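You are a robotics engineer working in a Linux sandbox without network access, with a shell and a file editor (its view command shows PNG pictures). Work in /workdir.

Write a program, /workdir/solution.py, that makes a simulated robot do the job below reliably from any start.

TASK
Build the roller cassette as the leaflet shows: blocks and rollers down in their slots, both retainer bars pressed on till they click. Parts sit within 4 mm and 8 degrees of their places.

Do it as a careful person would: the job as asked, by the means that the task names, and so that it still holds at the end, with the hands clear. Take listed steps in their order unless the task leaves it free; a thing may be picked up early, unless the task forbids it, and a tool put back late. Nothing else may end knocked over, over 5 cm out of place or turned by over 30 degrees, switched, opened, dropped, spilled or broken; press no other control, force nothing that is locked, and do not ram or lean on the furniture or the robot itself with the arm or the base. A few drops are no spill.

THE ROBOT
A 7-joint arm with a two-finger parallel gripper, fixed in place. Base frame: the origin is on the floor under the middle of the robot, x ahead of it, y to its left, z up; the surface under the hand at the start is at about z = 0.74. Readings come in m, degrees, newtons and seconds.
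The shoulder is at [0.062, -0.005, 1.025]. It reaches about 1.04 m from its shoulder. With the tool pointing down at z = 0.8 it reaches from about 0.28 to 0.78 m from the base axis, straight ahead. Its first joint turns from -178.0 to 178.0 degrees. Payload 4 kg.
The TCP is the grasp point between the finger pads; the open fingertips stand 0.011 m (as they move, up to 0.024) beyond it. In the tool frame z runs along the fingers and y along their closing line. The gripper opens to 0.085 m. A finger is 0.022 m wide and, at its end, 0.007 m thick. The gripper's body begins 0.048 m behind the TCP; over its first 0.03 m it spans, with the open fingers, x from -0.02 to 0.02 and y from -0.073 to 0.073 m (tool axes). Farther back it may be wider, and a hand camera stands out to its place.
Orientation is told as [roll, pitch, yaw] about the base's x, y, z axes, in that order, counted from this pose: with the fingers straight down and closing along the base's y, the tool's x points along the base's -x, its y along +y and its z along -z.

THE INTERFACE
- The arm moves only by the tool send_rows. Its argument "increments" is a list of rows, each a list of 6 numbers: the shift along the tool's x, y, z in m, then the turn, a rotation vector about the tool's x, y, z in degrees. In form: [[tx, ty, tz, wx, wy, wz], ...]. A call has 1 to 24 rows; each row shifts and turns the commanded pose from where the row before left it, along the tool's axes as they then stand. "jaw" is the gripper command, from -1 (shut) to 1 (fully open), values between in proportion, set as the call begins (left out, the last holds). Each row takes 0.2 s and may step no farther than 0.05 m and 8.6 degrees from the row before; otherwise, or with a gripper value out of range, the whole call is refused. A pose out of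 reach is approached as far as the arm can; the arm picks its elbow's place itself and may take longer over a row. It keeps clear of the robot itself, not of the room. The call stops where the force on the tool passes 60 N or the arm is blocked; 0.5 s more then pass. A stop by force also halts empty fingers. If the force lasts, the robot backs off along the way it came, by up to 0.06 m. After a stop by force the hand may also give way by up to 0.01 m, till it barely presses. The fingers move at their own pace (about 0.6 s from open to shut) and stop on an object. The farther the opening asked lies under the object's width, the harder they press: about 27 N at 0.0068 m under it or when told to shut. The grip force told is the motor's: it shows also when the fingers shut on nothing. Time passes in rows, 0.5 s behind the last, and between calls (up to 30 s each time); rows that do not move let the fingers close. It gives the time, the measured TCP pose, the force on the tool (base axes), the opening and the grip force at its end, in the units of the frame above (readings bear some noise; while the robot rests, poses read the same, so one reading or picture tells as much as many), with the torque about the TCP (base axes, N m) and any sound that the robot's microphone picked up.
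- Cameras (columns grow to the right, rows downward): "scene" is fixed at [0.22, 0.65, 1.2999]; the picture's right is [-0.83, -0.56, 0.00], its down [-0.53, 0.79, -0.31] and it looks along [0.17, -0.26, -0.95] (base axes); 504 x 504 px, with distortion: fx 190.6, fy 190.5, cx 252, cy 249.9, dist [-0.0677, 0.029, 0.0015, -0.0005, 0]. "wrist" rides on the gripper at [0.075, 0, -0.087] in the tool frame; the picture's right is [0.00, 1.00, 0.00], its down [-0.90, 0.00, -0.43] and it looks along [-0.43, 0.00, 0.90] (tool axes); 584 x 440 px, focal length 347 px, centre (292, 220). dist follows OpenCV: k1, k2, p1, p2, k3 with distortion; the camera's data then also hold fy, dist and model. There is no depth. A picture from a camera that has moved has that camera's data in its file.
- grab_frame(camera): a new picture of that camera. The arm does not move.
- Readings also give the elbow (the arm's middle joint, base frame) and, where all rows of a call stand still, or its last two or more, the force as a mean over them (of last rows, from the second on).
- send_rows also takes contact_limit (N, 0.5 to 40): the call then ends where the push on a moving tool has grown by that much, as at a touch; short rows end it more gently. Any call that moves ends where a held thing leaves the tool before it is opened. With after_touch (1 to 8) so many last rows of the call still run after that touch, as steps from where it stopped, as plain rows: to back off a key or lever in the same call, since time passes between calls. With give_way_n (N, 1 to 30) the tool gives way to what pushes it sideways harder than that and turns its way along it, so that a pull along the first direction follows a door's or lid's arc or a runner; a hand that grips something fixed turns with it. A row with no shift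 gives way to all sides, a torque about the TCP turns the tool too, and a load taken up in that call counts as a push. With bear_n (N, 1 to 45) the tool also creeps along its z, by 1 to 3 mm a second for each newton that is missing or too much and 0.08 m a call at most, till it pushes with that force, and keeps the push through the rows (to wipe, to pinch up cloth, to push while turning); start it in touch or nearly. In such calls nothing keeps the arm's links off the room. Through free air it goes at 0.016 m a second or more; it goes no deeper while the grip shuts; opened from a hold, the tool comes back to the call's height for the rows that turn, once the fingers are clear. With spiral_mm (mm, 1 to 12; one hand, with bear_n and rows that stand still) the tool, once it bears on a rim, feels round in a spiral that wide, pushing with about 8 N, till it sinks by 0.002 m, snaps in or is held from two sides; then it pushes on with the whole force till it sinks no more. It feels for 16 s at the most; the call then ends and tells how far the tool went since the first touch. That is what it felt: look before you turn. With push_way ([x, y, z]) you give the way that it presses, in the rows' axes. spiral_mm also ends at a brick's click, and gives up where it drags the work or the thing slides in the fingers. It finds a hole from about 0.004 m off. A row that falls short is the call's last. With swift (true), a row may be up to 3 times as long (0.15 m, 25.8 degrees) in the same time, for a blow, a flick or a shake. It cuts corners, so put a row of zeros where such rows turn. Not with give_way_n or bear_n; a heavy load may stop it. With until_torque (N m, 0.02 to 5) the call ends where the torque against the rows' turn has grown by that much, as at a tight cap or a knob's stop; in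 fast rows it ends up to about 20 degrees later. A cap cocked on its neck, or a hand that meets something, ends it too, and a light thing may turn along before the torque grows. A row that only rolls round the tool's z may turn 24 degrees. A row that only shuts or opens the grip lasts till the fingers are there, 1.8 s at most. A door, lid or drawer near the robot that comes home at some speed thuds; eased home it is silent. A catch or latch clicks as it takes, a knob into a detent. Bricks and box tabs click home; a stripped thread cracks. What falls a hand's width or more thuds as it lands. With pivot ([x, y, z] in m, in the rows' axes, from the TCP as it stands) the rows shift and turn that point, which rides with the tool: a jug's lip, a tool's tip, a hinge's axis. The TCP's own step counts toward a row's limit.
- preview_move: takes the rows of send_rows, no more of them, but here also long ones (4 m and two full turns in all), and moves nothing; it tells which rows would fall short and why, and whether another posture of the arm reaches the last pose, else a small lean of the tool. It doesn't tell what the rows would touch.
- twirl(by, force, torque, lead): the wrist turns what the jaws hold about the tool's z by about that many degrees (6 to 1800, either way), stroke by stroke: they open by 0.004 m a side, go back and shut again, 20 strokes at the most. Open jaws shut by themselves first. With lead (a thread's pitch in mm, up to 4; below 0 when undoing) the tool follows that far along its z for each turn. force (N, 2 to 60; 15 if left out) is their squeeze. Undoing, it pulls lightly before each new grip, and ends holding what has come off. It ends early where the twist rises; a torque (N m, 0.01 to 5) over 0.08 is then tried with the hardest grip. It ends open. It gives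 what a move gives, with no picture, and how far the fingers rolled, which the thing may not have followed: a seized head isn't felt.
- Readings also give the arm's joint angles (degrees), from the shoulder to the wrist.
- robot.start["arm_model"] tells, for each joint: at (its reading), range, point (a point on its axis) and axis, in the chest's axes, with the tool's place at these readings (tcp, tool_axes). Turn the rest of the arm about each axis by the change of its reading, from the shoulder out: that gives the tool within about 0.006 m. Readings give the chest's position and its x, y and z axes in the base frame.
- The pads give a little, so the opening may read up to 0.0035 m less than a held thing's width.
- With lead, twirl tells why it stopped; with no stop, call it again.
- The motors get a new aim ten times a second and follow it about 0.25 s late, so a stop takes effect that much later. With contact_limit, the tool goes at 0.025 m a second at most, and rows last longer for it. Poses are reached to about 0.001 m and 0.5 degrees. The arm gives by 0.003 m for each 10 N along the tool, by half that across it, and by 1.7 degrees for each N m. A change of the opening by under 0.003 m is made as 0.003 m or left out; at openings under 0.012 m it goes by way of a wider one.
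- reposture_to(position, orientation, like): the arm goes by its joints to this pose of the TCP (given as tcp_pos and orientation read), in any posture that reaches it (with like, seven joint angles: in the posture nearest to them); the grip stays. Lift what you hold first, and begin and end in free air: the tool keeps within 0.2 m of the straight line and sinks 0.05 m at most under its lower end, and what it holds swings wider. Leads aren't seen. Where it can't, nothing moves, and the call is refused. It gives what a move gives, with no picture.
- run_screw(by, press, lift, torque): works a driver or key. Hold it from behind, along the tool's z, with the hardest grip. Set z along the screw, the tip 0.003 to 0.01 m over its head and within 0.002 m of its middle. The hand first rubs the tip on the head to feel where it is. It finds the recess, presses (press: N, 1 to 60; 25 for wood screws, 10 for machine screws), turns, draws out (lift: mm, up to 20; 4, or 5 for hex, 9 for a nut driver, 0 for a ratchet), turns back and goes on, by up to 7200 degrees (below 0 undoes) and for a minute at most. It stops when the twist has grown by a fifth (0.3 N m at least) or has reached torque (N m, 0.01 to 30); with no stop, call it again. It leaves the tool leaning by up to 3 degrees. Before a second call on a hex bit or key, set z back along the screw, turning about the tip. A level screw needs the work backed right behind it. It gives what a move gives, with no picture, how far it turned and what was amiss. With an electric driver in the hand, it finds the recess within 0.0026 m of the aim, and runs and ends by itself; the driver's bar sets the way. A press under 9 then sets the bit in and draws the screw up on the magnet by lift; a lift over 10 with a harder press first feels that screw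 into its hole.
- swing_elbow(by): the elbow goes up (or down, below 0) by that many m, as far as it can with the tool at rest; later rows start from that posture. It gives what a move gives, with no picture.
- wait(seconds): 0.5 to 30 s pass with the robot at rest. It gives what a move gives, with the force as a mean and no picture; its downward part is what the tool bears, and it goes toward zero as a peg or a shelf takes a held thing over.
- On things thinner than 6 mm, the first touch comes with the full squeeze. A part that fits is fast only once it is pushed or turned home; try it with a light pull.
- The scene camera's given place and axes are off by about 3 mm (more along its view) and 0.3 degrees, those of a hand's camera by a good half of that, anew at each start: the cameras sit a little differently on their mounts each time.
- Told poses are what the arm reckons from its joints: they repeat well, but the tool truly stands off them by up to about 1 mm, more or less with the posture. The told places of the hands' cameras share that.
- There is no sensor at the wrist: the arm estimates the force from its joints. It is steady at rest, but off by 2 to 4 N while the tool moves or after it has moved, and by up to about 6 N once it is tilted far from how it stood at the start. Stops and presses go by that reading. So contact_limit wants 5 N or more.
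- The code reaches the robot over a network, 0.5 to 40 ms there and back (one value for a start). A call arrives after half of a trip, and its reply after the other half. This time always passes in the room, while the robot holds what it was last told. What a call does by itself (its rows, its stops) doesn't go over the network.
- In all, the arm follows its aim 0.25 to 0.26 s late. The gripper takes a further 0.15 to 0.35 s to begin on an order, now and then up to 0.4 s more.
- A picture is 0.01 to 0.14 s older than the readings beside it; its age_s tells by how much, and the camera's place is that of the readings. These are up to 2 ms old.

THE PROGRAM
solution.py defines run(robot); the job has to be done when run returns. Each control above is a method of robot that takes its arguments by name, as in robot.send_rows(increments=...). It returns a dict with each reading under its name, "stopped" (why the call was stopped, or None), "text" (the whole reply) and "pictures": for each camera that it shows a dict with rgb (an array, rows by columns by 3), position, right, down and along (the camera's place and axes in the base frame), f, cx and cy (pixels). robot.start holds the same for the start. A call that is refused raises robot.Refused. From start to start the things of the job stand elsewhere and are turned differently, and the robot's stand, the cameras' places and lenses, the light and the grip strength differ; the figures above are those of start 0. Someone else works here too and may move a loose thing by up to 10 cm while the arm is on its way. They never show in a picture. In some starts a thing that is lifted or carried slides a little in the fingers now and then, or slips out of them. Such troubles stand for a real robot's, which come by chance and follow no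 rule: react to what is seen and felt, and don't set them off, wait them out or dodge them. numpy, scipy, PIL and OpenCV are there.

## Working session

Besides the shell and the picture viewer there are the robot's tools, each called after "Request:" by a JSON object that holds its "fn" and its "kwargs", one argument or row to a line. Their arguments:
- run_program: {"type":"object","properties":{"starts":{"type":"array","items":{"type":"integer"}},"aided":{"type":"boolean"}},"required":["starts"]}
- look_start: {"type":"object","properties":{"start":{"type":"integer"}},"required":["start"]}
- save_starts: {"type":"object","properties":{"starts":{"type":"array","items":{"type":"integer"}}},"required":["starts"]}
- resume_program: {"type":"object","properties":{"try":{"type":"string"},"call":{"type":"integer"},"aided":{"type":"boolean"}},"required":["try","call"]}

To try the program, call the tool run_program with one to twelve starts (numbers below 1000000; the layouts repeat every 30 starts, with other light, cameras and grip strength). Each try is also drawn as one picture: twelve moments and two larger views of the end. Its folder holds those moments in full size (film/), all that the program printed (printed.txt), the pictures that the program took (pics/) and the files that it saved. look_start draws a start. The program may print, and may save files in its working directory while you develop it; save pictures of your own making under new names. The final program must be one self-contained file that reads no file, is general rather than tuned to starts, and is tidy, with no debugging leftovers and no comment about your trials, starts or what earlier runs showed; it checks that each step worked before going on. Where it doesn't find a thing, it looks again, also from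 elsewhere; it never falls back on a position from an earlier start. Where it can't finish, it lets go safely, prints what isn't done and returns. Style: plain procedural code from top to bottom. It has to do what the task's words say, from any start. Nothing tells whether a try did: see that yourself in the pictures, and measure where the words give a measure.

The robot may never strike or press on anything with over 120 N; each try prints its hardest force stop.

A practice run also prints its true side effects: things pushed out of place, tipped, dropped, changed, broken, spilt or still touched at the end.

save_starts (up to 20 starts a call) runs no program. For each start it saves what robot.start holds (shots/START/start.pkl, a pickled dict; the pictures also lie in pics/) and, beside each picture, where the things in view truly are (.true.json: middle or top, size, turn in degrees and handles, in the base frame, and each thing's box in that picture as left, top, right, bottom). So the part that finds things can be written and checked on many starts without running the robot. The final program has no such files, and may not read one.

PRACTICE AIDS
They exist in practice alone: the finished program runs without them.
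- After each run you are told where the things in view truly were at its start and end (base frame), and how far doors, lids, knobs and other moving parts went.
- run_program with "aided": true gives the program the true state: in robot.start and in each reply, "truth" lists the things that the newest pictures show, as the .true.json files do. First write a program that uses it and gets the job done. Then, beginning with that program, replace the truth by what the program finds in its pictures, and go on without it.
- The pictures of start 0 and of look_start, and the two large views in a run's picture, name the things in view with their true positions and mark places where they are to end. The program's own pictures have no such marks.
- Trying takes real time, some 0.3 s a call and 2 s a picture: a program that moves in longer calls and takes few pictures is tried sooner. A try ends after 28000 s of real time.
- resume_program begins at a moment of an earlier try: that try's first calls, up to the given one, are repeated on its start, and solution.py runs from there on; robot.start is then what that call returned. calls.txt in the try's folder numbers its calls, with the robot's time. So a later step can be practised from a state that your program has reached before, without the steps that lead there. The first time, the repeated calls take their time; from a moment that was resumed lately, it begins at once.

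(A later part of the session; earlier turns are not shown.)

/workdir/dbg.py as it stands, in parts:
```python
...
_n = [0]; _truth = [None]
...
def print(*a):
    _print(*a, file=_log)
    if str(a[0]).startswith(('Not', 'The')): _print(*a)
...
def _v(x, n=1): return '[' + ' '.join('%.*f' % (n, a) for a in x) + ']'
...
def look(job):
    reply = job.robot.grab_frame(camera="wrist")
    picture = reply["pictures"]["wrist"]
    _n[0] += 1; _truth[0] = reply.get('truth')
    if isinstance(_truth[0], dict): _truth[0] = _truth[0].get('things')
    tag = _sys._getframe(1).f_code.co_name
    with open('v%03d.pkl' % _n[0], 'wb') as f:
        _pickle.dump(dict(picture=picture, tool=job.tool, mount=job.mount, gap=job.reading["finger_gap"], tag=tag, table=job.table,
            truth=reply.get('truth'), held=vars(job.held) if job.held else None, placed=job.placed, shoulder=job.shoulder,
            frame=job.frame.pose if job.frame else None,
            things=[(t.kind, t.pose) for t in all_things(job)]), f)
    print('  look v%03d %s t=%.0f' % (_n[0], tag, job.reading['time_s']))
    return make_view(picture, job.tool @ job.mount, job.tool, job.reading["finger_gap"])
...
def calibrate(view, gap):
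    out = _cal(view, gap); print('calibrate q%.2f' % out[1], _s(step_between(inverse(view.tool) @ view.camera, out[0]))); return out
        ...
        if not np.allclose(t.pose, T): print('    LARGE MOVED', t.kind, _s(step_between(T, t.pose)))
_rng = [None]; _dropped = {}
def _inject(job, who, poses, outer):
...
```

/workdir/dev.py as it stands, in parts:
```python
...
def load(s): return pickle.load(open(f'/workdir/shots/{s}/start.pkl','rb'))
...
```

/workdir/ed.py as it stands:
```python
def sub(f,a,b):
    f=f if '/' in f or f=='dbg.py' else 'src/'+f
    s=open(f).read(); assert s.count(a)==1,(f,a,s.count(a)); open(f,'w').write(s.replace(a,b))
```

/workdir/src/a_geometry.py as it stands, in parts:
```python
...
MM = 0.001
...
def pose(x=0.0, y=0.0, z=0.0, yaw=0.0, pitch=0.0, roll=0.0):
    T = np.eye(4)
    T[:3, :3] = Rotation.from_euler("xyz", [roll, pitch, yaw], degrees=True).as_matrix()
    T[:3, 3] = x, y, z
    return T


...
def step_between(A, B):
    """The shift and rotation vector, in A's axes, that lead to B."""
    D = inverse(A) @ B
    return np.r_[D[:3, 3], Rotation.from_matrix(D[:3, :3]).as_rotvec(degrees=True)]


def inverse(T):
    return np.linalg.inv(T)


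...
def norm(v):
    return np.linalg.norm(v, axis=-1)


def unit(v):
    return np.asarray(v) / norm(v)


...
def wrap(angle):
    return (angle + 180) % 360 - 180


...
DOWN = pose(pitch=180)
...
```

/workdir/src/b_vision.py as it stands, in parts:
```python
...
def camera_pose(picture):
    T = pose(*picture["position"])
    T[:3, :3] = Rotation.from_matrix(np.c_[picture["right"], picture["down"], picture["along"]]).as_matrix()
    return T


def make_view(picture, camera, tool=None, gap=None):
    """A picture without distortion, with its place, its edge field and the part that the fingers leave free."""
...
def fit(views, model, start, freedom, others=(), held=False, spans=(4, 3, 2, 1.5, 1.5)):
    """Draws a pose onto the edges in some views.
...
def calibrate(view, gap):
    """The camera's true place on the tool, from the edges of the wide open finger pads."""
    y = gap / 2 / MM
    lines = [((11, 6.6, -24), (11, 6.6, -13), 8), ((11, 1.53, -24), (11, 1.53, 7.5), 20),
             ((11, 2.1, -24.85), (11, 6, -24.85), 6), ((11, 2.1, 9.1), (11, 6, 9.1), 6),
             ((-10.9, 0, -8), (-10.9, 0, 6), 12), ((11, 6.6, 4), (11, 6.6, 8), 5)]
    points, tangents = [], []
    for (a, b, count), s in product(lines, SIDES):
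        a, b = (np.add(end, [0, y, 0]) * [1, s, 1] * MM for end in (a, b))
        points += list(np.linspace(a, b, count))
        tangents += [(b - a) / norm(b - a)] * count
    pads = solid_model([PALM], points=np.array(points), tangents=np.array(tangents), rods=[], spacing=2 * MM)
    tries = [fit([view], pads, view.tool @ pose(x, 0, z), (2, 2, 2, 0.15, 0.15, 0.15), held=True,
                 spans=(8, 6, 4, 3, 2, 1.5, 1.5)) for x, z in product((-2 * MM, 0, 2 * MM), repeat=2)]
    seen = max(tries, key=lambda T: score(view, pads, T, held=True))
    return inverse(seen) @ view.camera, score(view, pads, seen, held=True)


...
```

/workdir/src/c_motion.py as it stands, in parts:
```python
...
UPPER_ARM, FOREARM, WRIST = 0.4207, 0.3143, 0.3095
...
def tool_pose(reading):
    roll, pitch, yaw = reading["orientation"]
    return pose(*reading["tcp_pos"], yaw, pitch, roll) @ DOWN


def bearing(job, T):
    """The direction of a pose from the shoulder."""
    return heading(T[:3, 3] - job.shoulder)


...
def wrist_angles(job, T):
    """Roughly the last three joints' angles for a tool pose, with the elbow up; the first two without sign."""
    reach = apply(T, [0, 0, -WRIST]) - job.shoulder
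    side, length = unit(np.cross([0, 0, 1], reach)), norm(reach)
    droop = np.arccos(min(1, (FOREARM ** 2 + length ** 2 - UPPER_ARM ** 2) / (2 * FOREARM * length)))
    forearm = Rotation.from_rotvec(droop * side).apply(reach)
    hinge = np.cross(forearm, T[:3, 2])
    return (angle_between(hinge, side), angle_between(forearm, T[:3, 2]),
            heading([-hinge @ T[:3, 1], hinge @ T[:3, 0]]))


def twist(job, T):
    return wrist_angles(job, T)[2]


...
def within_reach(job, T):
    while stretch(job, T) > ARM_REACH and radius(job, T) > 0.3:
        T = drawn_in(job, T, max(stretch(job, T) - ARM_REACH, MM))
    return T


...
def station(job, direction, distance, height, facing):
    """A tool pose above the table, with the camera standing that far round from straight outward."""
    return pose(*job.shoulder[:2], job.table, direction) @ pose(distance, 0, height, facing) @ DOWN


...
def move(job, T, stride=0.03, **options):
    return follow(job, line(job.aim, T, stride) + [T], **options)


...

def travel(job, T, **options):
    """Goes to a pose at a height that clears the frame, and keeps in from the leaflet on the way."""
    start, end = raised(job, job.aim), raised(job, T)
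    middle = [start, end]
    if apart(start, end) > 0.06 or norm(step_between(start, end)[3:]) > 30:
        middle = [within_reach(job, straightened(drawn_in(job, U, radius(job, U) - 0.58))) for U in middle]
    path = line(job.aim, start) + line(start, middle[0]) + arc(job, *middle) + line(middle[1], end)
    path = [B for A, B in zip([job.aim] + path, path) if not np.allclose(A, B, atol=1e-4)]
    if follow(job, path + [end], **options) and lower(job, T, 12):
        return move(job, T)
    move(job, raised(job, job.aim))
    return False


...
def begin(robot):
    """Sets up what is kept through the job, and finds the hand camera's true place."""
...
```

```bash
cd /workdir && cat src/f_handle.py src/b_vision2.py
```

```text
# ---------------------------------------------------------------- handling the parts

# The height in the frame from which each kind of part is lowered, and that above which it has play.
ENTRY = {"low block": (91, 91), "tall block": (91, 91), "metal roller": (101, 36), "rubber roller": (101, 62),
         "adhesive roll": (101, 101), "retainer bar": (101, 101)}


def release(job):
    """Opens a little and draws the fingers straight up."""
    move(job, pose(z=job.tool[2, 3] - job.aim[2, 3]) @ job.aim)
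    open_up(job)


def open_up(job):
    held, job.held = job.held, None
    job.last_seen[held.kind] = middle_of(thing(held.kind, job.tool @ held.offset))[:2]
    set_jaw(job, held.width + 0.006)
    move(job, leaned(job, pose(z=0.03) @ job.aim), 0.01)


def take(job, part, grip):
    """Looks at a part from close above, grips it and lifts it. Tells whether it is in the hand."""
    hover = pick_pose(job, part, grip) @ pose(z=-HOVER)
    if not travel(job, hover, jaw=jaw_for(grip.opening)):
        forget(job, part)
        return False
    note_parts(job, look(job))
    if not any(other is part for other in job.loose) or room_to_pick(job, part, grip) < MM:
        return False
    forget(job, part)
    pick = pick_pose(job, part, grip)
    if settle(job, pick @ pose(z=-0.035)):
        lower(job, pick, 8)
    if norm(step_between(job.tool, pick)[:3]) < 3 * MM:
        set_jaw(job, 0)
    if not grip_fits(job, grip.width):
        set_jaw(job, grip.opening)
        move(job, hover)
        return False
    job.held = hold(part, grip, job.tool)
    move(job, pose(z=0.012) @ job.aim, 0.006)
    move(job, job.aim @ pose(z=-0.04), 0.015)
    return True


def put_down(job, rest=None):
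    """Sets the held part down on an open place of the table: resting as told, or on its lowest side, or as it hangs."""
    for attempt in range(4):
        part = in_hand(job)[0]
        T = put_pose(job, part, job.held, laid_down(job, part).pose if rest is None else rest)
        as_told = T is not None and rest is not None
        if T is None:
            T = put_pose(job, part, job.held, DOWN @ job.held.offset, anyhow=True)
        if T is None:
            raise Unfinished("there is no room on the table")
        if attempt and apart(T, job.aim) < 0.03 and norm(step_between(job.aim, T)[3:]) < 20:
            break
        travel(job, pose(z=0.05) @ T)
        view = look(job)
        measure_hold(job, view)
        note_parts(job, view)
    move(job, pose(z=0.03) @ T)
    lower(job, pose(z=-0.006) @ T, 6)
    if as_told:
        job.loose.append(laid_down(job, in_hand(job)[0]))
    release(job)


def over_seat(job, seat, height):
    """The tool pose that holds the part straight above its seat, at a height in the frame."""
    return leaned(job, job.frame.pose @ pose(z=height - seat[2, 3]) @ seat @ inverse(job.held.offset))


def above_seat_by(job, seat):
    return (inverse(job.frame.pose) @ job.tool @ job.held.offset)[2, 3] - seat[2, 3]


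def sight(job):
    """Measures the part in the hand and the frame in one picture. Tells whether both were seen."""
    view = look(job)
    quality = measure_hold(job, view)
    if locate_frame(job, view, in_hand(job)):
        return quality > 0.3
    look_round(job, job.frame.pose[:2, 3], 0.25)
    return False


def held_well(job, seat):
    """Tells whether the hand has room at the seat, with the part as it now sits in the fingers."""
    T = job.frame.pose @ seat @ inverse(job.held.offset)
    return (angle_between(T[:3, 2], [0, 0, -1]) < 35
            and clearance(apply(T, hand_points(job.held.width)), all_things(job)) > -MM)


def line_up(job, seat, height):
    """Brings the held part above its seat, guided by two pictures. Tells whether it stands ready."""
    return (travel(job, over_seat(job, seat, height + 0.035)) and sight(job) and held_well(job, seat)
            and settle(job, over_seat(job, seat, height)) and sight(job) and held_well(job, seat)
            and settle(job, over_seat(job, seat, height)))


def bottom_out(job, seat):
    """Lowers the held part till it bears. Tells whether that was at the height of its seat."""
    enough = (5 if job.held.kind == "retainer bar" else 3.3) * MM
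    for force in (9, 12, 15, 15, 15):
        goal = pose(z=-max(above_seat_by(job, seat), 0) - 0.003) @ job.tool
        touched = not lower(job, goal, force) or job.tool[2, 3] > goal[2, 3] + 0.0015
        if job.clicked or touched and above_seat_by(job, seat) < enough:
            return True
    return False


def insert(job, seat):
    """Lowers the held part into its seat and lets go. Tells whether it went all the way down."""
    entry, tight = (height * MM for height in ENTRY[job.held.kind])
    for _ in range(3):
        if held_well(job, seat) and line_up(job, seat, entry):
            if tight < entry and lower(job, over_seat(job, seat, tight), 8):
                settle(job, over_seat(job, seat, tight))
            if bottom_out(job, seat):
                release(job)
                return True
            lower(job, pose(z=entry - seat[2, 3] - above_seat_by(job, seat)) @ job.tool, 25)
    put_down(job)
    return False


def in_seat(job, part, seat):
    """Tells whether a part has its seat's place and direction."""
    wanted = thing(part.kind, job.frame.pose @ seat)
    axis = np.argmax(part.model.high - part.model.low) if family(part.kind) != "block" else 0
    offset = middle_of(part) - middle_of(wanted)
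    return (norm(offset[:2]) < 3 * MM and abs(offset[2]) < (6 if family(part.kind) == "bar" else 3.5) * MM
            and abs(part.pose[:3, axis] @ wanted.pose[:3, axis]) > 0.99 and is_upright(part))


def sits(job, kind, seat):
    """Looks from above whether a part is in its seat."""
    move(job, leaned(job, pose(z=job.table + 0.145 - job.aim[2, 3]) @ job.aim), 0.02)
    view = look(job)
    locate_frame(job, view, [thing(kind, job.frame.pose @ seat)])
    others = [job.frame] + assembled(job)
    part = thing(kind, fit([view], MODELS[kind], job.frame.pose @ seat, (1, 1, 2, 0.3, 0.3, 0.5), others))
    return score(unexplained(view, others), part.model, part.pose, others) > 0.11 and in_seat(job, part, seat)


def place(job, kind, seat, wanted):
    """Brings one of the parts of a kind into a seat; wanted is how many of them should still be loose."""
    looked_again = False
    for _ in range(16):
        if len(parts_of(job, kind)) < wanted:
            search(job, kind, wanted)
        for part in parts_of(job, kind):
            if in_seat(job, part, seat):
                forget(job, part)
                return
        plan = choose_plan(job, kind, seat)
        if plan is None:
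            if looked_again:
                raise Unfinished(f"no {kind} can be gripped")
            looked_again = True
            for part in parts_of(job, kind):
                forget(job, part)
            continue
        try:
            if not take(job, plan.part, plan.grip):
                job.failed_picks.append(pick_pose(job, plan.part, plan.grip))
            elif plan.seat is None:
                put_down(job, plan.rest)
            elif insert(job, plan.seat) and sits(job, kind, seat):
                return
        except Dropped:
            open_up(job)
            if norm(job.last_seen[kind] - (job.frame.pose @ seat)[:2, 3]) < 0.01 and sits(job, kind, seat):
                return
    raise Unfinished(f"a {kind} could not be brought into its seat")


def press(job, seat):
    """Presses a bar home with the shut fingertips on its rib, till it clicks."""
    for along in (0, -0.012, 0.012):
        rib = job.frame.pose @ seat @ pose(0, along, MODELS["retainer bar"].high[2])
        top = min((rib @ pose(z=fingertip(0), yaw=half_turn) @ DOWN for half_turn in (0, 180)),
                  key=lambda T: abs(twist(job, T) - twist(job, job.tool)))
        above = leaned(job, pose(z=0.012) @ top)
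        if travel(job, above, jaw=-1) and settle(job, above):
            lower(job, leaned(job, top), 6)
            while job.reading["contact_force"][2] < (22 if job.clicked else 40) and job.aim[2, 3] > top[2, 3] - 0.028:
                move(job, pose(z=-0.002) @ job.aim)
            move(job, leaned(job, pose(z=0.03) @ top))
            if job.clicked:
                return
    raise Unfinished("a retainer bar did not click")


def let_go(job):
    """Leaves whatever is held on the table, or else on what lies below the hand."""
    with suppress(Unfinished, Dropped, job.robot.Refused):
        if job.held:
            put_down(job)
    with suppress(Unfinished, Dropped, job.robot.Refused):
        if job.held:
            lower(job, pose(z=job.table - job.aim[2, 3]) @ job.aim, 6)
    if job.held:
        open_up(job)


def steps():
    """The parts and their seats in the frame, in the leaflet's order."""
    return ([("low block", pose(x, y, 0.0142)) for x, y in SLOTS]
            + [("metal roller", pose(0, y, 0.024)) for y in (-0.021, 0.021)]
            + [("tall block", pose(x, y, 0.0292)) for x, y in SLOTS]
            + [("rubber roller", pose(0, y, 0.0486)) for y in (-0.021, 0.021)]
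            + [("adhesive roll", pose(0, 0, 0.075))]
            + [("retainer bar", pose(x, 0, 0.086)) for x in (-0.085, 0.085)])


def run(robot):
    job, to_do = begin(robot), steps()
    try:
        survey(job)
        while to_do:
            kind, seat = to_do[0]
            job.clicked = False
            place(job, kind, seat, sum(other == kind for other, _ in to_do))
            if kind == "retainer bar":
                press(job, seat)
            job.last_seen.pop(kind, None)
            job.placed.append(to_do.pop(0))
        print("The cassette is built.")
    except (Unfinished, robot.Refused) as reason:
        let_go(job)
        print(f"Not finished: {reason}. Still to be fitted: {', '.join(kind for kind, _ in to_do)}.")
    with suppress(Unfinished):
        move(job, within_reach(job, pose(z=job.table + 0.25 - job.aim[2, 3]) @ job.aim))


# ---------------------------------------------------------------- finding the loose parts

ON_TABLE = (10, 10, 0.5, 0.1, 0.1, 15)

# The ways a part can lie (pitch, roll), each with the turn after which it repeats.
RESTS = {
    "block": [(0, 0, 180), (0, 180, 180), (90, 0, 360), (0, 90, 360)],
    "bar": [(0, 0, 180), (0, 180, 180), (90, 0, 360)],
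    "roller": [(0, 0, 180)],
}
SHADES = {"low block": "pale", "tall block": "red", "retainer bar": "dark"}


def family(kind):
    return "block" if "block" in kind else "bar" if "bar" in kind else "roller"


def middle_of(part):
    return apply(part.pose, (part.model.low + part.model.high) / 2)


def corners_of(part):
    return apply(part.pose, list(product(*zip(part.model.low, part.model.high))))


def top_axis(T):
    """The direction of the pose's own axis that points most nearly upward."""
    return max(np.r_[T[:3, :3].T, -T[:3, :3].T], key=lambda axis: axis[2])


def unrolled(T):
    """A roller's pose, rolled about its axis till its y is level."""
    return pose(*T[:3, 3], heading(T[:3, 0]), -np.degrees(np.arcsin(T[2, 0])))


def resting(model, pitch, roll):
    """The model's pose when it lies that way on a level, with its middle above the origin."""
    T = pose(pitch=pitch, roll=roll)
    corners = apply(T, list(product(*zip(model.low, model.high))))
    return pose(*-corners.mean(0)[:2], -corners[:, 2].min()) @ T


def upright_freedom(T, freedom):
    """A freedom told in level axes, in the axes of a part that lies on any of its sides."""
    upright = abs(T[2, :3]).argmax() == np.arange(3)
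    return np.r_[np.where(upright, freedom[2], freedom[0]), np.where(upright, freedom[5], freedom[3])]


def silhouette(view, things):
    mask = np.zeros(view.free.shape, np.uint8)
    for item in things:
        for hull in item.model.hulls:
            corners = apply(item.pose, hull)
            if apply(inverse(view.camera), corners)[:, 2].min() > 0.005:
                outline = project(view, corners).clip(-9000, 9000).round().astype(np.int32)
                cv2.fillConvexPoly(mask, cv2.convexHull(outline), 1)
    return cv2.dilate(mask, np.ones((5, 5), np.uint8))


def unexplained(view, known):
    """The view without the edges that the known things account for."""
    claimed = np.zeros(view.field.shape, np.float32)
    for item in known:
        edges = visible_edges(view, item.model, item.pose, [other for other in known if other is not item])
        reach = 0.6 * item.model.spacing * view.f / norm(view.camera[:3, 3] - item.pose[:3, 3])
        for pixel, (nx, ny) in zip(edges.pixels, edges.normals):
            a, b = ((pixel + s * reach * np.array([-ny, nx])).round().astype(int).tolist() for s in SIDES)
            cv2.line(claimed, a, b, (nx * nx - ny * ny, 2 * nx * ny), 4)
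    kept = (claimed * view.field).sum(2) < 0.7 * norm(view.field)
    field = view.field * kept[..., None]
    return altered(view, field=field, soft=cv2.GaussianBlur(field, (0, 0), 0.8))


def blobs(view, table, known):
    """Patches that are paler, redder or darker than the ground round them, with their places and sizes."""
    bare = (view.free > 0) & (silhouette(view, known) == 0)
    if bare.mean() < 0.02:
        return []
    filled = np.where(bare[..., None], view.image, np.median(view.image[bare], axis=0))
    small = cv2.resize(filled, None, fx=0.25, fy=0.25, interpolation=cv2.INTER_AREA).astype(np.uint8)
    window = 2 * int(0.011 * view.f / (view.camera[2, 3] - table)) + 1
    ground = cv2.resize(cv2.medianBlur(small, max(window, 5)), view.free.shape[::-1])
    red, green, _ = np.moveaxis((view.image + 8) / (ground + 8.0), 2, 0)
    reddish = (green < 0.62 * red) & (red > 0.7)
    found = []
    for shade, mask in (("pale", green > 1.17), ("red", reddish), ("dark", (red < 0.66) & ~reddish)):
        span = 2 * int(window / 5) + 1 if shade == "pale" else 3
        mask = cv2.morphologyEx((mask & bare).astype(np.uint8), cv2.MORPH_CLOSE, np.ones((span, span), np.uint8))
        for contour in cv2.findContours(mask, cv2.RETR_EXTERNAL, cv2.CHAIN_APPROX_SIMPLE)[0]:
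            outline = onto_level(view, cv2.convexHull(contour)[:, 0], table + 0.013)[:, :2] / MM
            middle, sides, _ = cv2.minAreaRect(outline.astype(np.float32))
            found.append(SimpleNamespace(shade=shade, spot=np.array(middle) * MM, width=min(sides), length=max(sides)))
    return [blob for blob in found
            if 0.28 < norm(blob.spot) < 0.98 and norm(blob.spot - view.camera[:2, 3]) < view.camera[2, 3] - table]


def blob_fits(blob, kind, slack=1.0):
    """Tells whether a patch has the shade and the size of this kind of part."""
    widths, lengths = ((10, 40), (80, 125)) if family(kind) == "bar" else ((12, 42), (18, 62))
    return (blob.shade == SHADES[kind] and widths[0] / slack < blob.width < widths[1] * slack
            and lengths[0] / slack < blob.length < lengths[1] * slack)


def evidence(view, part, others, held=False):
    """Counts the part's edges that the picture shows against those that it lacks."""
    edges = visible_edges(view, part.model, part.pose, others, held)
    return (agreement(view.field, edges, [[0, 0]])[0] - view.chance) * edges.weights.sum()


def match(view, kind, starts, within, freedom, others, held=False, count=4):
    """The part that best explains the picture, sought from some poses and up to some mm beside them."""
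    model = MODELS[kind]
    per_mm = view.f * MM / norm(view.camera[:3, 3] - starts[0][:3, 3])
    soft = cv2.GaussianBlur(view.field, (0, 0), max(0.7, 0.4 * per_mm))
    steps = np.arange(-within, within + 0.1, max(0.8, 1 / per_mm)) * per_mm
    shifts, tries = np.array(list(product(steps, steps))), []
    for T in starts:
        edges = visible_edges(view, model, T, others if held else (), held)
        votes = agreement(soft, edges, shifts)
        middle = middle_of(thing(kind, T))
        moved = onto_level(view, project(view, middle) + shifts[votes.argmax()], middle[2]) - middle
        tries.append((votes.max() * np.sqrt(edges.weights.sum()), pose(*moved) @ T))
    spans = [max(1.5, k * per_mm) for k in (1.5, 1.2, 0.8, 0.5, 0.5)]
    options = [thing(kind, fit([view], model, T, freedom, others, held, spans))
               for _, T in sorted(tries, key=lambda entry: -entry[0])[:count]]
    for option in options:
        option.quality = score(view, model, option.pose, others, held)
        option.evidence = evidence(view, option, others, held)
    return max(options, key=lambda option: option.quality if held else option.evidence)


def match_lying(view, part, yaws, others, within=8):
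    """Seeks a part near where it is thought to lie, at these turns about the upright."""
    starts = [turned(part.pose, [0, 0, yaw], middle_of(part)) for yaw in yaws]
    return match(view, part.kind, starts, within, upright_freedom(part.pose, ON_TABLE), others)


def match_rest(view, kind, place, rest, others, within=8):
    """Seeks a block or bar that rests in a certain way near a place, at any turn."""
    pitch, roll, period = rest
    part = thing(kind, pose(*place) @ resting(MODELS[kind], pitch, roll))
    return match_lying(view, part, range(0, period, 4 if family(kind) == "bar" else 10), others, within)


def standing_parts(view, table, known):
    """The blocks and bars that a view shows upright on the table, apart from the known things."""
    found = [match_rest(view, kind, (*blob.spot, table), RESTS[family(kind)][0], known)
             for blob, kind in product(blobs(view, table, known), SHADES) if blob_fits(blob, kind)]
    return [part for part in found if part.quality > 0.42]


def patches_like(view, kind, table, known):
    """The patches that might be a block or bar, also in front of the frame."""
    masked = [item for item in known if item.kind != "frame"]
    return [blob for blob in blobs(view, table, masked) if blob_fits(blob, kind, 1.6)]


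def hints(view, kind, table, known):
    """What might be a part of this kind, lying anyhow; from one view its height is only a guess."""
    found, middle = [], onto_level(view, view.centre, table)
    if family(kind) != "roller":
        for blob, rest in product(patches_like(view, kind, table, known), RESTS[family(kind)]):
            found.append(match_rest(view, kind, (*blob.spot, table), rest, (), 14))
    for rise in () if family(kind) == "block" else (0, 40, 85):
        places = seek_large([view], long_lines(kind, rise), table, middle, 0.33, np.arange(0, 180, 2), 3)
        for T, (pitch, roll, period) in product(places, RESTS[family(kind)]):
            part = thing(kind, pose(z=rise * MM) @ T @ resting(MODELS[kind], pitch, roll))
            found.append(match_lying(view, part, np.add.outer(range(0, period, 180), (0, -2, 2)).ravel(), ()))
    return found


def can_rest(part, table, known):
    """Tells whether a part about touches the table or a known thing, without cutting into any."""
    skin = apply(part.pose, part.model.skin)
    return -2.5 * MM < min(skin[:, 2].min() - table, clearance(skin, known)) < 4 * MM


def best_shifted(views, kind, poses, shifts):
    """Parts at these poses, each with the shift in space that the views favour most; the best first."""
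    tries = []
    for T in poses:
        votes = 0
        for view in views:
            edges = visible_edges(view, MODELS[kind], T)
            moved = project(view, apply(T, edges.points) + shifts[:, None]) - edges.pixels
            votes = votes + agreement(view.soft, edges, moved) * np.sqrt(edges.weights.sum())
        tries.append((votes.max(), pose(*shifts[votes.argmax()]) @ T))
    return [thing(kind, T) for _, T in sorted(tries, key=lambda entry: -entry[0])]


def along_sight(view, other, part, rises, tilts):
    """Moves and tilts a part in ways that one view can hardly tell, and rates each pose in the other view."""
    middle, length = middle_of(part), part.pose[:3, np.argmax(part.model.high - part.model.low)]
    sight = (view.camera[:3, 3] - middle) / (view.camera[2, 3] - middle[2])
    shifts = MM * np.array([a * sight + b * length for a, b in product(range(-15, 16), range(-4, 5, 2))])
    poses = [pose(*sight * rise) @ turned(part.pose, tilt * unit(np.cross(sight, length)), middle)
             for rise, tilt in product(rises, [0] if family(part.kind) == "block" else tilts)]
    return best_shifted([other], part.kind, poses, shifts)


def triangulate(view, other, hint, table):
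    """The poses on which two views roughly agree, starting from what one of them shows."""
    rises = table - corners_of(hint)[:, 2].min() + np.array([0.013, 0.043, 0.073, 0.103])
    found = []
    for part in along_sight(view, other, hint, rises, np.arange(-21, 22, 1.5))[:3]:
        for views in ((other, view), (view, other)):
            found.append(part)
            part = along_sight(*views, part, [0], np.arange(-9, 10))[0]
        found.append(part)
    return found


def caught_blocks(views, kind, frame):
    """Blocks as they might have been caught on the way into the frame's slots, rolled by any angle."""
    shifts = MM * np.array(list(product([0], np.arange(-9, 10, 1.5), np.arange(-30, 16, 1.5)))) @ frame.pose[:3, :3].T
    found = []
    for x, y in SLOTS:
        poses = [frame.pose @ pose(x, y, 0.09, roll=roll) @ pose(z=-MODELS[kind].high[2] / 2) for roll in range(0, 360, 10)]
        found += best_shifted(views, kind, poses, shifts)[:3]
    return found


def crossings(views, patches, table):
    """The points in space where the sight lines through the patches of two views meet."""
    levels, points = table + MM * np.arange(5, 110)[:, None], []
    for pair in product(*patches):
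        a, b = (onto_level(view, project(view, [*patch.spot, table + 0.013]), levels) for view, patch in zip(views, pair))
        if norm(a - b).min() < 0.008:
            points.append((a + b)[norm(a - b).argmin()] / 2)
    return points


def leaning_blocks(views, kind, point):
    """Blocks as they might lie about a point, turned anyhow."""
    blurred = [altered(view, soft=cv2.GaussianBlur(view.field, (0, 0), 1.8)) for view in views]
    poses = [pose(*point, yaw, slope) @ pose(z=-MODELS[kind].high[2] / 2, yaw=spin) for slope in range(9, 180, 18)
             for yaw in np.linspace(0, 360, int(20 * np.sin(np.radians(slope))) + 1, endpoint=False)
             for spin in range(0, 180, 18)]
    return best_shifted(blurred, kind, poses, MM * np.array(list(product((-4, -2, 0, 2, 4), repeat=3))))[:20]


def fit_both(views, part, known, slip=0.0):
    """Fits a part to two views, whose true places may stand some mm to opposite sides of the told ones."""
    across = slip * MM * unit(np.cross(views[0].camera[:3, 3] - views[1].camera[:3, 3], [0, 0, 1]))
    views = [altered(view, camera=pose(*s * across) @ view.camera) for view, s in zip(views, SIDES)]
    freedom = (5, 5, 5, 0.01 if family(part.kind) == "roller" else 8, 8, 8)
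    part = thing(part.kind, fit(views, part.model, part.pose, freedom, known, spans=(3, 3, 2, 1.5, 1.5)))
    part.quality = min(score(view, part.model, part.pose, known) for view in views)
    part.evidence = sum(evidence(view, part, known) for view in views)
    return part


def fallen_parts(views, kind, table, known):
    """The parts of this kind that two views agree on, apart from the known things, the surest first."""
    hinted = [hints(unexplained(view, known), kind, table, known) for view in views]
    views, found = [unexplained(crisp(view), known) for view in views], []
    for (view, other), options in zip((views, views[::-1]), hinted):
        for hint in sorted(options, key=lambda hint: -hint.evidence)[:8]:
            found += triangulate(view, other, hint, table)
    if family(kind) == "block":
        found += caught_blocks(views, kind, known[0])
        for point in crossings(views, [patches_like(view, kind, table, known) for view in views], table):
            if clearance(point[None], known) < 0.015:
                found += leaning_blocks(views, kind, point)
    found = sorted((fit_both(views, part, known) for part in found), key=lambda part: -part.evidence)
    found += [fit_both(views, part, known, slip) for part, slip in product(found[:16], (-1.3, 1.3))]
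    found = [part for part in found if part.quality > 0.2 and part.evidence > 30 and can_rest(part, table, known)]
    return sorted(found, key=lambda part: -part.evidence)
```

```bash
cd /workdir && cat t0.py | head -60; python - <<'E' | head -80
import pickle,glob,numpy as np
np.set_printoptions(precision=1,suppress=True,linewidth=200)
for p in sorted(glob.glob('shots/*/start.pkl'),key=lambda s:int(s.split('/')[1])):
    n=int(p.split('/')[1])
    if n<30 or n in (31,33,35) or n>=140:
        s=pickle.load(open(p,'rb')); print(n,np.array(s['joint angles']),np.round(s['tcp_pos'],3).tolist(),np.array(s['orientation']), np.round(s['chest position'],3).tolist())
E
```

```text
from dev import *
import time
exec(''.join(open(f).read() for f in sorted(glob.glob('src/*.py'))))
def lv(f):
    d=pickle.load(open(f,'rb')); v=make_view(d['picture'],d['tool']@d['mount'],d['tool'],d['gap']); v.d=d; v.rgb=d['picture']['rgb']; return v
def draw(v,things,s=2,held=False,others=(),gam=.7):
    im=cv2.resize((255*(v.rgb/255)**gam).astype(np.uint8),None,fx=s,fy=s,interpolation=cv2.INTER_CUBIC)
    for t in things:
        for q in visible_edges(v,t.model,t.pose,others,held).pixels: cv2.circle(im,(int((q[0]+.5)*s),int((q[1]+.5)*s)),1,(0,255,255),-1)
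    return im
def xy(T): return '(%.4f %.4f %.4f %.1f)'%(*T[:3,3],heading(T[:3,0]))
0 [ 24.5  14.7 -18.   82.6   4.5  83.4 137.5] [0.383, 0.254, 1.087] [0. 0. 0.] [0.0, 0.0, 1.025]
1 [-22.1  35.8 -54.8  79.4  29.   79.6 147.4] [0.538, 0.074, 1.005] [0.  0.1 0. ] [0.0, -0.0, 1.025]
2 [-38.9  25.3 -64.1  91.9  23.2  77.4 151.8] [0.459, 0.034, 1.032] [0. 0. 0.] [0.0, 0.0, 1.025]
3 [-29.6  24.8 -69.5  81.3  23.1  89.5 141.9] [0.447, 0.106, 1.1] [0.1 0.  0. ] [-0.0, 0.0, 1.025]
4 [ 70.9  17.5  -1.1  81.    0.3  81.3 108. ] [0.196, 0.416, 1.07] [ 0.2  0.  -0.1] [-0.0, -0.0, 1.025]
5 [ 92.3  23.4 -19.6  84.8   8.   73.2  67.4] [-0.063, 0.44, 1.012] [0. 0. 0.] [-0.0, 0.0, 1.025]
6 [ 56.   14.6  -1.3  84.    0.3  81.4 122.6] [0.286, 0.351, 1.076] [ 0.1  0.  -0.1] [-0.0, -0.0, 1.024]
7 [ 17.1  28.3 -21.3  78.4  10.3  75.1 141.3] [0.484, 0.248, 1.008] [ 0.  -0.1  0. ] [-0.0, 0.0, 1.025]
8 [92.7 18.9  3.  80.1 -1.  81.  90.3] [0.054, 0.447, 1.064] [0. 0. 0.] [0.0, 0.0, 1.025]
9 [ 74.4  25.5   0.2  79.6  -0.1  74.9 105.8] [0.19, 0.467, 1.014] [0.1 0.  0.1] [0.0, 0.0, 1.025]
10 [ 24.6   9.8 -16.3  91.2   2.8  79.4 138.8] [0.354, 0.233, 1.073] [0. 0. 0.] [0.0, -0.0, 1.025]
11 [-24.8  23.8 -63.9  86.8  21.5  82.6 139.9] [0.441, 0.128, 1.065] [ 0.  -0.1 -0.1] [-0.0, -0.0, 1.025]
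12 [ 65.1  18.7  -3.3  89.1   1.1  72.2 111.4] [0.225, 0.401, 1.018] [0. 0. 0.] [0.0, 0.0, 1.025]
13 [83.4  7.7 -0.3 91.9 -0.1 80.6 96.8] [0.098, 0.363, 1.08] [-0.2  0.2  0.5] [0.0, 0.0, 1.025]
14 [-48.1  36.2 -89.6  82.3  36.4  96.  143. ] [0.46, 0.003, 1.096] [ 0.   0.  -0.1] [-0.0, 0.0, 1.025]
15 [ -1.8  24.1 -40.6  83.9  15.8  77.7 140.4] [0.461, 0.19, 1.036] [ 0.1 -0.1  0.1] [-0.0, 0.0, 1.025]
16 [ -8.5  18.9 -44.   96.1  13.9  70.6 141.3] [0.418, 0.164, 1.012] [0. 0. 0.] [-0.0, 0.0, 1.025]
17 [  5.5  29.7 -30.7  79.9  15.3  74.4 143.1] [0.504, 0.201, 1.0] [ 0.  -0.1  0. ] [0.0, -0.0, 1.025]
18 [  14.7   29.1   41.    82.4  -19.1   75.7 -152.4] [0.535, -0.089, 1.001] [-0.1  0.1  0.2] [0.0, -0.0, 1.025]
19 [ 28.   16.4 -15.3  91.8   4.5  72.3 136.1] [0.377, 0.263, 1.025] [0.  0.  0.1] [-0.0, -0.0, 1.025]
20 [ 74.5  19.4  -1.   87.4   0.3  73.  104.4] [0.171, 0.427, 1.021] [ 0.1  0.  -0.1] [0.0, 0.0, 1.025]
21 [ 74.3  18.5   0.4  84.8  -0.1  76.7 106. ] [0.18, 0.424, 1.042] [0. 0. 0.] [0.0, 0.0, 1.025]
22 [ 26.2  28.6 -15.4  80.2   7.6  72.  137.7] [0.46, 0.29, 0.99] [ 0.2  0.  -0.2] [0.0, -0.0, 1.025]
23 [ 78.7  20.7  -0.2  89.2   0.1  70.  101.1] [0.145, 0.437, 1.001] [0.1 0.  0. ] [0.0, -0.0, 1.025]
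24 [83.6  7.5 -0.6 91.4  0.  81.1 95.8] [0.096, 0.364, 1.084] [0. 0. 0.] [0.0, -0.0, 1.025]
25 [  0.8  16.8 -34.9  87.8   9.6  78.4 143.6] [0.422, 0.184, 1.058] [0.1 0.  0. ] [-0.0, -0.0, 1.025]
26 [  3.9  25.4 -34.7  88.6  15.   70.7 139.1] [0.457, 0.206, 0.995] [0.  0.  0.1] [-0.0, -0.0, 1.025]
27 [ 51.   14.7  -0.6  79.7   0.1  85.6 128.5] [0.321, 0.329, 1.098] [0. 0. 0.] [0.0, -0.0, 1.025]
28 [95.9 21.3 -0.5 78.4  0.2 80.4 83.6] [0.009, 0.459, 1.055] [0. 0. 0.] [0.0, -0.0, 1.025]
29 [-11.   22.4 -49.1  86.6  17.1  78.7 140.9] [0.447, 0.164, 1.047] [ 0.1 -0.1  0.2] [0.0, 0.0, 1.025]
31 [122.7 -43.4  79.   88.1  43.1  98.9 140.5] [0.459, -0.033, 1.078] [ 0.  -0.1  0. ] [0.0, -0.0, 1.025]
33 [126.4 -43.5  79.5  95.9  42.7  92.8 131.9] [0.444, 0.014, 1.045] [ 0.  -0.1  0. ] [0.0, 0.0, 1.025]
35 [ 21.8  28.3 -17.5  79.2   8.5  73.7 140.2] [0.474, 0.266, 1.0] [ 0.1 -0.1 -0.1] [-0.0, 0.0, 1.025]
140 [88.7 18.9  7.5 79.  -2.5 82.2 98.8] [0.109, 0.446, 1.07] [0.1 0.1 0. ] [-0.0, 0.0, 1.025]
141 [82.8  7.3 -0.4 91.   0.  81.7 96.8] [0.102, 0.362, 1.087] [0. 0. 0.] [0.0, 0.0, 1.025]
142 [125.6 -43.4  81.6  92.   43.   94.3 136.8] [0.46, -0.008, 1.053] [ 0.  -0.1  0. ] [0.0, -0.0, 1.025]
143 [-29.8  24.9 -69.4  82.4  23.3  88.5 141.6] [0.447, 0.106, 1.094] [0. 0. 0.] [-0.0, -0.0, 1.025]
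144 [-27.9  21.5 -61.5  81.7  18.8  87.7 147.5] [0.449, 0.097, 1.099] [0. 0. 0.] [-0.0, -0.0, 1.025]
145 [ 57.6  17.4  -0.6  90.6   0.2  71.9 121.7] [0.284, 0.361, 1.02] [0. 0. 0.] [-0.0, 0.0, 1.025]
146 [ 28.9  26.4 -11.   73.3   4.9  80.7 140.4] [0.461, 0.289, 1.043] [ 0.1 -0.1  0. ] [0.0, -0.0, 1.025]
147 [-40.7  27.6 -85.9  90.3  27.6  87.8 134.1] [0.411, 0.098, 1.082] [ 0.  -0.1  0. ] [-0.0, 0.0, 1.025]
148 [-27.4  33.9 -65.6  82.7  30.8  82.9 141.9] [0.502, 0.083, 1.032] [0. 0. 0.] [-0.0, -0.0, 1.025]
149 [-45.6  34.6 -87.1  83.1  34.6  93.9 141.9] [0.459, 0.023, 1.091] [0. 0. 0.] [0.0, -0.0, 1.025]
150 [ 46.7  26.4  -1.8  82.    0.9  71.5 131.3] [0.385, 0.361, 0.993] [ 0.  -0.1 -0.1] [0.0, -0.0, 1.025]
151 [ 32.9  11.5 -10.6  98.1   2.2  70.7 135.9] [0.34, 0.251, 1.024] [-0.1  0.   0. ] [0.0, 0.0, 1.025]
152 [  3.1  14.9 -29.5  82.    7.3  85.  147.6] [0.426, 0.173, 1.096] [0. 0. 0.] [-0.0, 0.0, 1.025]
153 [-22.8  28.2 -51.7  88.5  22.6  74.4 148.2] [0.491, 0.083, 1.006] [0. 0. 0.] [0.0, -0.0, 1.025]
154 [84.7  7.4  0.  90.3  0.  82.2 95.4] [0.093, 0.365, 1.09] [0. 0. 0.] [0.0, -0.0, 1.025]
155 [-40.8  24.8 -76.9  89.3  24.2  85.2 143.1] [0.429, 0.074, 1.076] [0. 0. 0.] [-0.0, -0.0, 1.025]
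156 [ 72.6   5.8  -0.5  91.    0.   83.2 107. ] [0.162, 0.339, 1.097] [0. 0. 0.] [-0.0, 0.0, 1.025]
```

```bash
cd /workdir && cat dev.py | head -30; cat > t33.py <<'E'
from t0 import *
np.set_printoptions(precision=1,suppress=True,linewidth=200)
class R: pass
s=load(31); r=R(); r.start=s
print({k:v for k,v in s['arm_model'].items()})
job=begin(r)
for f in (-90,0,90): print(f, twist(job,station(job,10,.45,.33,f)), Rotation.from_matrix((station(job,10,.45,.33,f)@inverse(DOWN))[:3,:3]).as_euler('xyz',degrees=True))
E
python t33.py | head -30; grep -h TEXT runs/017_start31/log.txt | head -3 | cut -c1-900
```

```text
import pickle, numpy as np, cv2, json, glob, os
from PIL import Image
def load(s): return pickle.load(open(f'/workdir/shots/{s}/start.pkl','rb'))
def truth(s): return json.load(open(f'/workdir/shots/{s}/pics/000_scene.true.json'))['things']
def loadpic(path):
    path=path.replace('.png','')
    d=json.load(open(path+'.json'))
    for k in ('position','right','down','along'): d[k]=np.array(d[k])
    d['rgb']=np.array(Image.open(path+'.png').convert('RGB'))
    return d
def KD(p):
    K=np.array([[p['f'],0,p['cx']],[0,p.get('fy',p['f']),p['cy']],[0,0,1.]])
    return K,np.array(p.get('dist',[0,0,0,0,0]),float)
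def ray(p,uv):
    K,D=KD(p); n=cv2.undistortPoints(np.array(uv,float).reshape(-1,1,2),K,D).reshape(-1,2)
    return n[:,:1]*p['right']+n[:,1:]*p['down']+p['along']
def onz(p,uv,z):
    r=ray(p,uv); return p['position']+r*((z-p['position'][2])/r[:,2:])
def proj(p,P):
    K,D=KD(p); P=np.array(P,float).reshape(-1,3)-p['position']
    C=np.stack([P@p['right'],P@p['down'],P@p['along']],1)
    return cv2.projectPoints(C,np.zeros(3),np.zeros(3),K,D)[0].reshape(-1,2)
def save(name,im,s=1):
    im=np.clip(im,0,255).astype(np.uint8)
    if s!=1: im=cv2.resize(im,None,fx=s,fy=s,interpolation=cv2.INTER_CUBIC)
    Image.fromarray(im).save('/workdir/tmp/'+name+'.png')
{'at': [122.68, -43.39, 78.96, 88.15, 43.08, 98.87, 140.5], 'range': [[-175.0, 175.0], [-126.0, 126.0], [-175.0, 175.0], [2.0, 145.0], [-175.0, 175.0], [-117.0, 117.0], [-175.0, 175.0]], 'point': [[0.06, 0.0, -0.1284], [0.0645, 0.0029, 0.0], [0.1479, -0.1153, 0.1529], [0.2225, -0.2338, 0.3101], [0.3779, -0.0997, 0.3467], [0.4586, -0.033, 0.3631], [0.4587, -0.0329, 0.1956]], 'axis': [[0.0, 0.0, 1.0], [-0.8417, -0.54, 0.0], [-0.3709, 0.5782, -0.7267], [-0.5463, 0.4969, 0.6742], [-0.7626, -0.6281, -0.155], [-0.6357, 0.772, -0.0008], [-0.0012, 0.0001, 1.0]], 'slides': [False, False, False, False, False, False, False], 'tcp': [0.4589, -0.0329, 0.0536], 'tool_axes': [[-1.0, 0.0005, -0.0012], [0.0005, 1.0, -0.0001], [0.0012, -0.0001, -1.0]]}
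-90 90.00000000000001 [  0.   0. -80.]
0 180.0 [ 0.  0. 10.]
90 -90.00000000000001 [  0.   0. 100.]
    TEXT time_s: 5.3 | tcp_pos: [0.4841, 0.2719, 1.0723] | orientation: [0.4, 0.1, -23.6] | contact_force: [0.2, 0.2, 0.1] | torque: [-0.11, -0.16, 0.01] | finger_gap: 0.0852 | grip_force: 0.0 | joint angles: [175.2, -50.3, 88.7, 68.5, 52.5, 104.1, 87.2] | elbow: [0.3802, -0.0149, 1.2979] | out of reach, approached as far as the arm can: row 15 (row 15: joint 1 at its end (1 is at the shoulder); short by 0.021 m and 1.0 degrees) | joints allow a turn about the tool's z of: [260.0, -90.0] | chest position: [0.0, -0.0, 1.0248] | chest axes: [[1.0, 0.0, 0.0], [0.0, 1.0, 0.0], [0.0, 0.0, 1.0]]
    TEXT time_s: 7.0 | tcp_pos: [0.4927, 0.27, 1.0724] | orientation: [0.4, -0.1, -28.7] | contact_force: [-0.8, 1.2, 2.2] | torque: [-0.16, -0.27, -0.06] | finger_gap: 0.0852 | grip_force: 0.0 | joint angles: [175.4, -50.1, 90.2, 67.2, 52.5, 103.8, 83.9] | elbow: [0.3789, -0.014, 1.299] | out of reach, approached as far as the arm can: row 1 (row 1: joint 1 at its end (1 is at the shoulder); short by 0.003 m and 2.0 degrees) | joints allow a turn about the tool's z of: [260.0, -90.0] | chest position: [0.0, -0.0, 1.0248] | chest axes: [[1.0, 0.0, 0.0], [0.0, 1.0, 0.0], [0.0, 0.0, 1.0]]
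    TEXT time_s: 222.8 | tcp_pos: [0.5135, 0.2895, 0.8946] | orientation: [0.1, 0.4, -75.8] | contact_force: [0.8, -1.1, 1.0] | torque: [0.33, -0.06, 0.0] | finger_gap: 0.0352 | grip_force: 0.1 | joint angles: [175.4, -65.4, 95.2, 81.9, 64.9, 88.3, 28.3] | elbow: [0.4401, -0.018, 1.2052] | out of reach, approached as far as the arm can: row 11 (row 11: joint 1 at its end (1 is at the shoulder); short by 0.018 m and 0.0 degrees) | joints allow a turn about the tool's z of: [200.0, -150.0] | chest position: [0.0, -0.0, 1.0248] | chest axes: [[1.0, 0.0, 0.0], [0.0, 1.0, 0.0], [0.0, 0.0, 1.0]]
```

```bash
cd /workdir && cat > e1.py <<'E'
from ed import sub
sub('c_motion.py','''    droop = np.arccos(min(1, (FOREARM ** 2 + length ** 2 - UPPER_ARM ** 2) / (2 * FOREARM * length)))''',
'''    droop = np.arccos(np.clip((FOREARM ** 2 + length ** 2 - UPPER_ARM ** 2) / (2 * FOREARM * length), -1, 1))''')
sub('a_geometry.py','''    return np.asarray(v) / norm(v)''','''    return np.asarray(v) / max(norm(v), 1e-12)''')
sub('c_motion.py','''with the camera standing that far round from straight outward''','''with the camera looking that far round from straight outward''')
sub('c_motion.py','''def travel(job, T, **options):
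    """Goes to a pose at a height that clears the frame, and keeps in from the leaflet on the way."""
''','''def unwind(job):
    """Brings the arm back to its plain posture, high above the table, if the shoulder has turned away from the hand."""
    joints, direction = job.reading["joint angles"], bearing(job, job.tool @ pose(z=-WRIST))
    if abs(joints[0] - direction) < 65:
        return
    move(job, within_reach(job, pose(z=max(0, job.table + 0.3 - job.aim[2, 3])) @ job.aim))
    for turn in sorted((-90, 0, 90), key=lambda turn: abs(turn - joints[6])):
        with suppress(job.robot.Refused):
            job.reading = job.robot.reposture_to(position=station(job, direction, 0.42, 0.33, 0)[:3, 3].tolist(),
                                                 orientation=[0, 0, wrap(direction + turn + 180)],
                                                 like=[direction, 20, 0, 80, 0, 80, turn])
            job.tool = job.aim = tool_pose(job.reading)
            return


def travel(job, T, **options):
    """Goes to a pose at a height that clears the frame, and keeps in from the leaflet on the way."""
    unwind(job)
''')
sub('dbg.py','''    print('  look v%03d %s t=%.0f' % (_n[0], tag, job.reading['time_s']))''','''    print('  look v%03d %s t=%.0f' % (_n[0], tag, job.reading['time_s']), 'J', _v(job.reading['joint angles'], 0), 'dev%.0f' % (job.reading['joint angles'][0] - bearing(job, job.tool @ pose(z=-WRIST))))''')
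sub('dbg.py','''_rng = [None]; _dropped = {}''','''_uw = unwind
def unwind(job):
    before = job.reading
    _uw(job)
    if job.reading is not before: print(' UNWIND', _v(before['joint angles'], 0), _v(job.reading['joint angles'], 0), job.reading['text'].replace('\\n', ' | '))
_rng = [None]; _dropped = {}''')
E
python e1.py; cat > t34.py <<'E'
from t0 import *
from multiprocessing import Pool
import sys
def one(s):
    st=load(s); p=st['pictures']['wrist']; tool=tool_pose(st)
    v=make_view(p,camera_pose(p),tool,st['finger_gap']); t=time.process_time()
    m,q=calibrate(v,st['finger_gap'])
    d=step_between(inverse(tool)@v.camera,m)
    return s,q,np.r_[d[:3]*1e3,d[3:]],time.process_time()-t, v.image.mean(), p['f']
if __name__=='__main__':
    ss=sorted(int(p.split('/')[1]) for p in glob.glob('shots/*/start.pkl'))
    np.set_printoptions(precision=1,suppress=True,linewidth=200)
    with Pool(2) as P: R=P.map(one,ss)
    pickle.dump(R,open('tmp/cal_%s.pkl'%sys.argv[1],'wb'))
    for r in sorted(R,key=lambda r:r[1])[:14]: print(r[0],'%.2f'%r[1],r[2],'%.1fs'%r[3],'%.0f %.1f'%r[4:])
    D=np.array([r[2] for r in R if r[1]>.8]); print(len(R),len(D),D.mean(0),D.std(0),abs(D).max(0))
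E
export OMP_NUM_THREADS=1 OPENBLAS_NUM_THREADS=1; python t34.py old | head -30; grep -c "leaflet" runs/01[67]*/log.txt | head -20; grep -h -c "look.*survey" runs/01[67]*/log.txt | tr '\n' ' '
```

```text
133 0.48 [-0.1 -2.3 -4.   0.  -0.   0. ] 0.1s 97 346.9
129 0.52 [ 0.4 -0.   4.6 -0.  -0.   0. ] 0.1s 81 346.9
102 0.53 [-0.6 -0.1  4.7  0.  -0.  -0.1] 0.1s 108 346.9
156 0.54 [ 0.2  0.1 -5.7  0.  -0.  -0. ] 0.1s 111 346.9
117 0.55 [-0.5 -1.  -5.  -0.  -0.   0. ] 0.1s 98 346.9
35 0.57 [ 0.1 -0.1  3.9  0.   0.   0. ] 0.1s 113 346.9
12 0.82 [-0.2 -0.9  5.1 -0.  -0.1 -0.1] 0.1s 102 346.9
154 0.83 [ 0.8  2.1 -1.1  0.   0.  -0. ] 0.2s 82 346.9
6 0.84 [ 0.8 -1.   0.   0.   0.1  0.1] 0.1s 89 346.9
26 0.85 [ 0.8  0.6 -0.1 -0.   0.   0.1] 0.1s 94 346.9
122 0.85 [ 0.8 -0.6  3.8 -0.   0.   0.1] 0.1s 96 346.9
100 0.86 [-0.6  1.1 -0.5 -0.  -0.1 -0. ] 0.1s 89 346.9
135 0.86 [-0.1 -0.1  0.1  0.   0.   0.1] 0.1s 90 346.9
147 0.87 [-0.3  1.1  0.5 -0.  -0.  -0. ] 0.1s 111 346.9
90 84 [ 0.1 -0.1  0.1  0.  -0.  -0. ] [0.9 1.1 1.8 0.  0.  0.1] [2.4 2.9 5.1 0.1 0.1 0.3]
runs/016_start24/log.txt:1
runs/016_start25/log.txt:1
runs/016_start26/log.txt:1
runs/016_start28/log.txt:1
runs/016_start5/log.txt:1
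runs/016_start6/log.txt:1
runs/017_start30/log.txt:1
runs/017_start31/log.txt:1
runs/017_start32/log.txt:1
runs/017_start33/log.txt:0
runs/017_start34/log.txt:1
runs/017_start35/log.txt:1
runs/017_start36/log.txt:1
runs/017_start37/log.txt:1
runs/017_start38/log.txt:1
runs/017_start39/log.txt:1
4 4 4 4 4 4 4 4 4 9 4 4 4 4 4 4 
```

```bash
cd /workdir && cat > e1.py <<'E'
from ed import sub
sub('b_vision.py','''    tries = [fit([view], pads, view.tool @ pose(x, 0, z), (2, 2, 2, 0.15, 0.15, 0.15), held=True,
                 spans=(8, 6, 4, 3, 2, 1.5, 1.5)) for x, z in product((-2 * MM, 0, 2 * MM), repeat=2)]
''','''    starts = [view.tool @ pose(x * MM, y * MM, z * MM) for x, y, z in product((-3, 0, 3), (-2, 0, 2), range(-9, 10))]
    tries = [fit([view], pads, T, (2, 2, 2, 0.15, 0.15, 0.15), held=True, spans=(8, 6, 4, 3, 2, 1.5, 1.5))
             for T in starts]
''')
E
python e1.py; export OMP_NUM_THREADS=1 OPENBLAS_NUM_THREADS=1; python t34.py new | head -30; python - <<'E' | head -30
import pickle,numpy as np
np.set_printoptions(precision=2,suppress=True,linewidth=200)
a=pickle.load(open('/workdir/tmp/cal_old.pkl','rb'));b=pickle.load(open('/workdir/tmp/cal_new.pkl','rb'))
for x,y in zip(a,b):
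    if abs(x[2]-y[2]).max()>.15: print(x[0],'%.2f %.2f'%(x[1],y[1]),x[2],y[2])
E
```

```text
12 0.82 [-0.2 -0.8  5.1 -0.  -0.1 -0.1] 2.3s 102 346.9
154 0.83 [ 0.8  2.1 -1.1  0.   0.  -0. ] 2.5s 82 346.9
6 0.84 [ 0.8 -1.   0.  -0.   0.1  0.1] 1.7s 89 346.9
26 0.85 [ 0.8  0.6 -0.1 -0.   0.   0.1] 2.1s 94 346.9
122 0.85 [ 0.8 -0.6  3.8 -0.   0.   0.1] 1.7s 96 346.9
100 0.86 [-0.6  1.1 -0.5 -0.  -0.1 -0. ] 1.6s 89 346.9
135 0.86 [-0.  -0.1  0.1  0.   0.   0.1] 2.7s 90 346.9
147 0.87 [-0.3  1.1  0.5 -0.  -0.  -0. ] 1.7s 111 346.9
7 0.88 [-0.4 -1.2 -1.4  0.  -0.   0. ] 1.7s 101 346.9
152 0.88 [-1.3  0.6  0.6  0.  -0.  -0. ] 1.7s 99 346.9
13 0.89 [ 1.1 -1.3  0.2  0.  -0.  -0.1] 2.6s 84 346.9
141 0.89 [-1.6  1.1 -3.1 -0.   0.1  0. ] 1.6s 110 346.9
121 0.89 [-0.3  0.4  3.2  0.1 -0.   0.1] 1.7s 119 346.9
151 0.89 [-1.1 -0.8 -1.2  0.  -0.   0.1] 2.0s 85 346.9
90 90 [ 0.  -0.1  0.1  0.  -0.  -0. ] [1.2 1.1 1.8 0.  0.  0.1] [3.2 2.9 5.1 0.1 0.1 0.3]
35 0.57 0.98 [ 0.12 -0.06  3.95  0.02  0.03  0.04] [ 2.7  -1.03 -2.17  0.01  0.01  0.03]
102 0.53 0.93 [-0.62 -0.14  4.72  0.04 -0.03 -0.1 ] [-3.25 -1.43 -0.95 -0.02 -0.07 -0.15]
117 0.55 0.97 [-0.48 -1.03 -5.03 -0.01 -0.02  0.03] [-2.9   0.79 -0.15  0.01 -0.02 -0.01]
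129 0.52 0.95 [ 0.37 -0.01  4.62 -0.   -0.01  0.02] [ 2.93 -1.85  0.15  0.01 -0.   -0.04]
133 0.48 0.90 [-0.1  -2.3  -4.01  0.01 -0.01  0.  ] [-2.56 -0.47  0.76  0.01 -0.01 -0.06]
156 0.54 0.95 [ 0.21  0.15 -5.73  0.   -0.04 -0.04] [-2.28  1.84 -0.78 -0.01 -0.05 -0.13]
```

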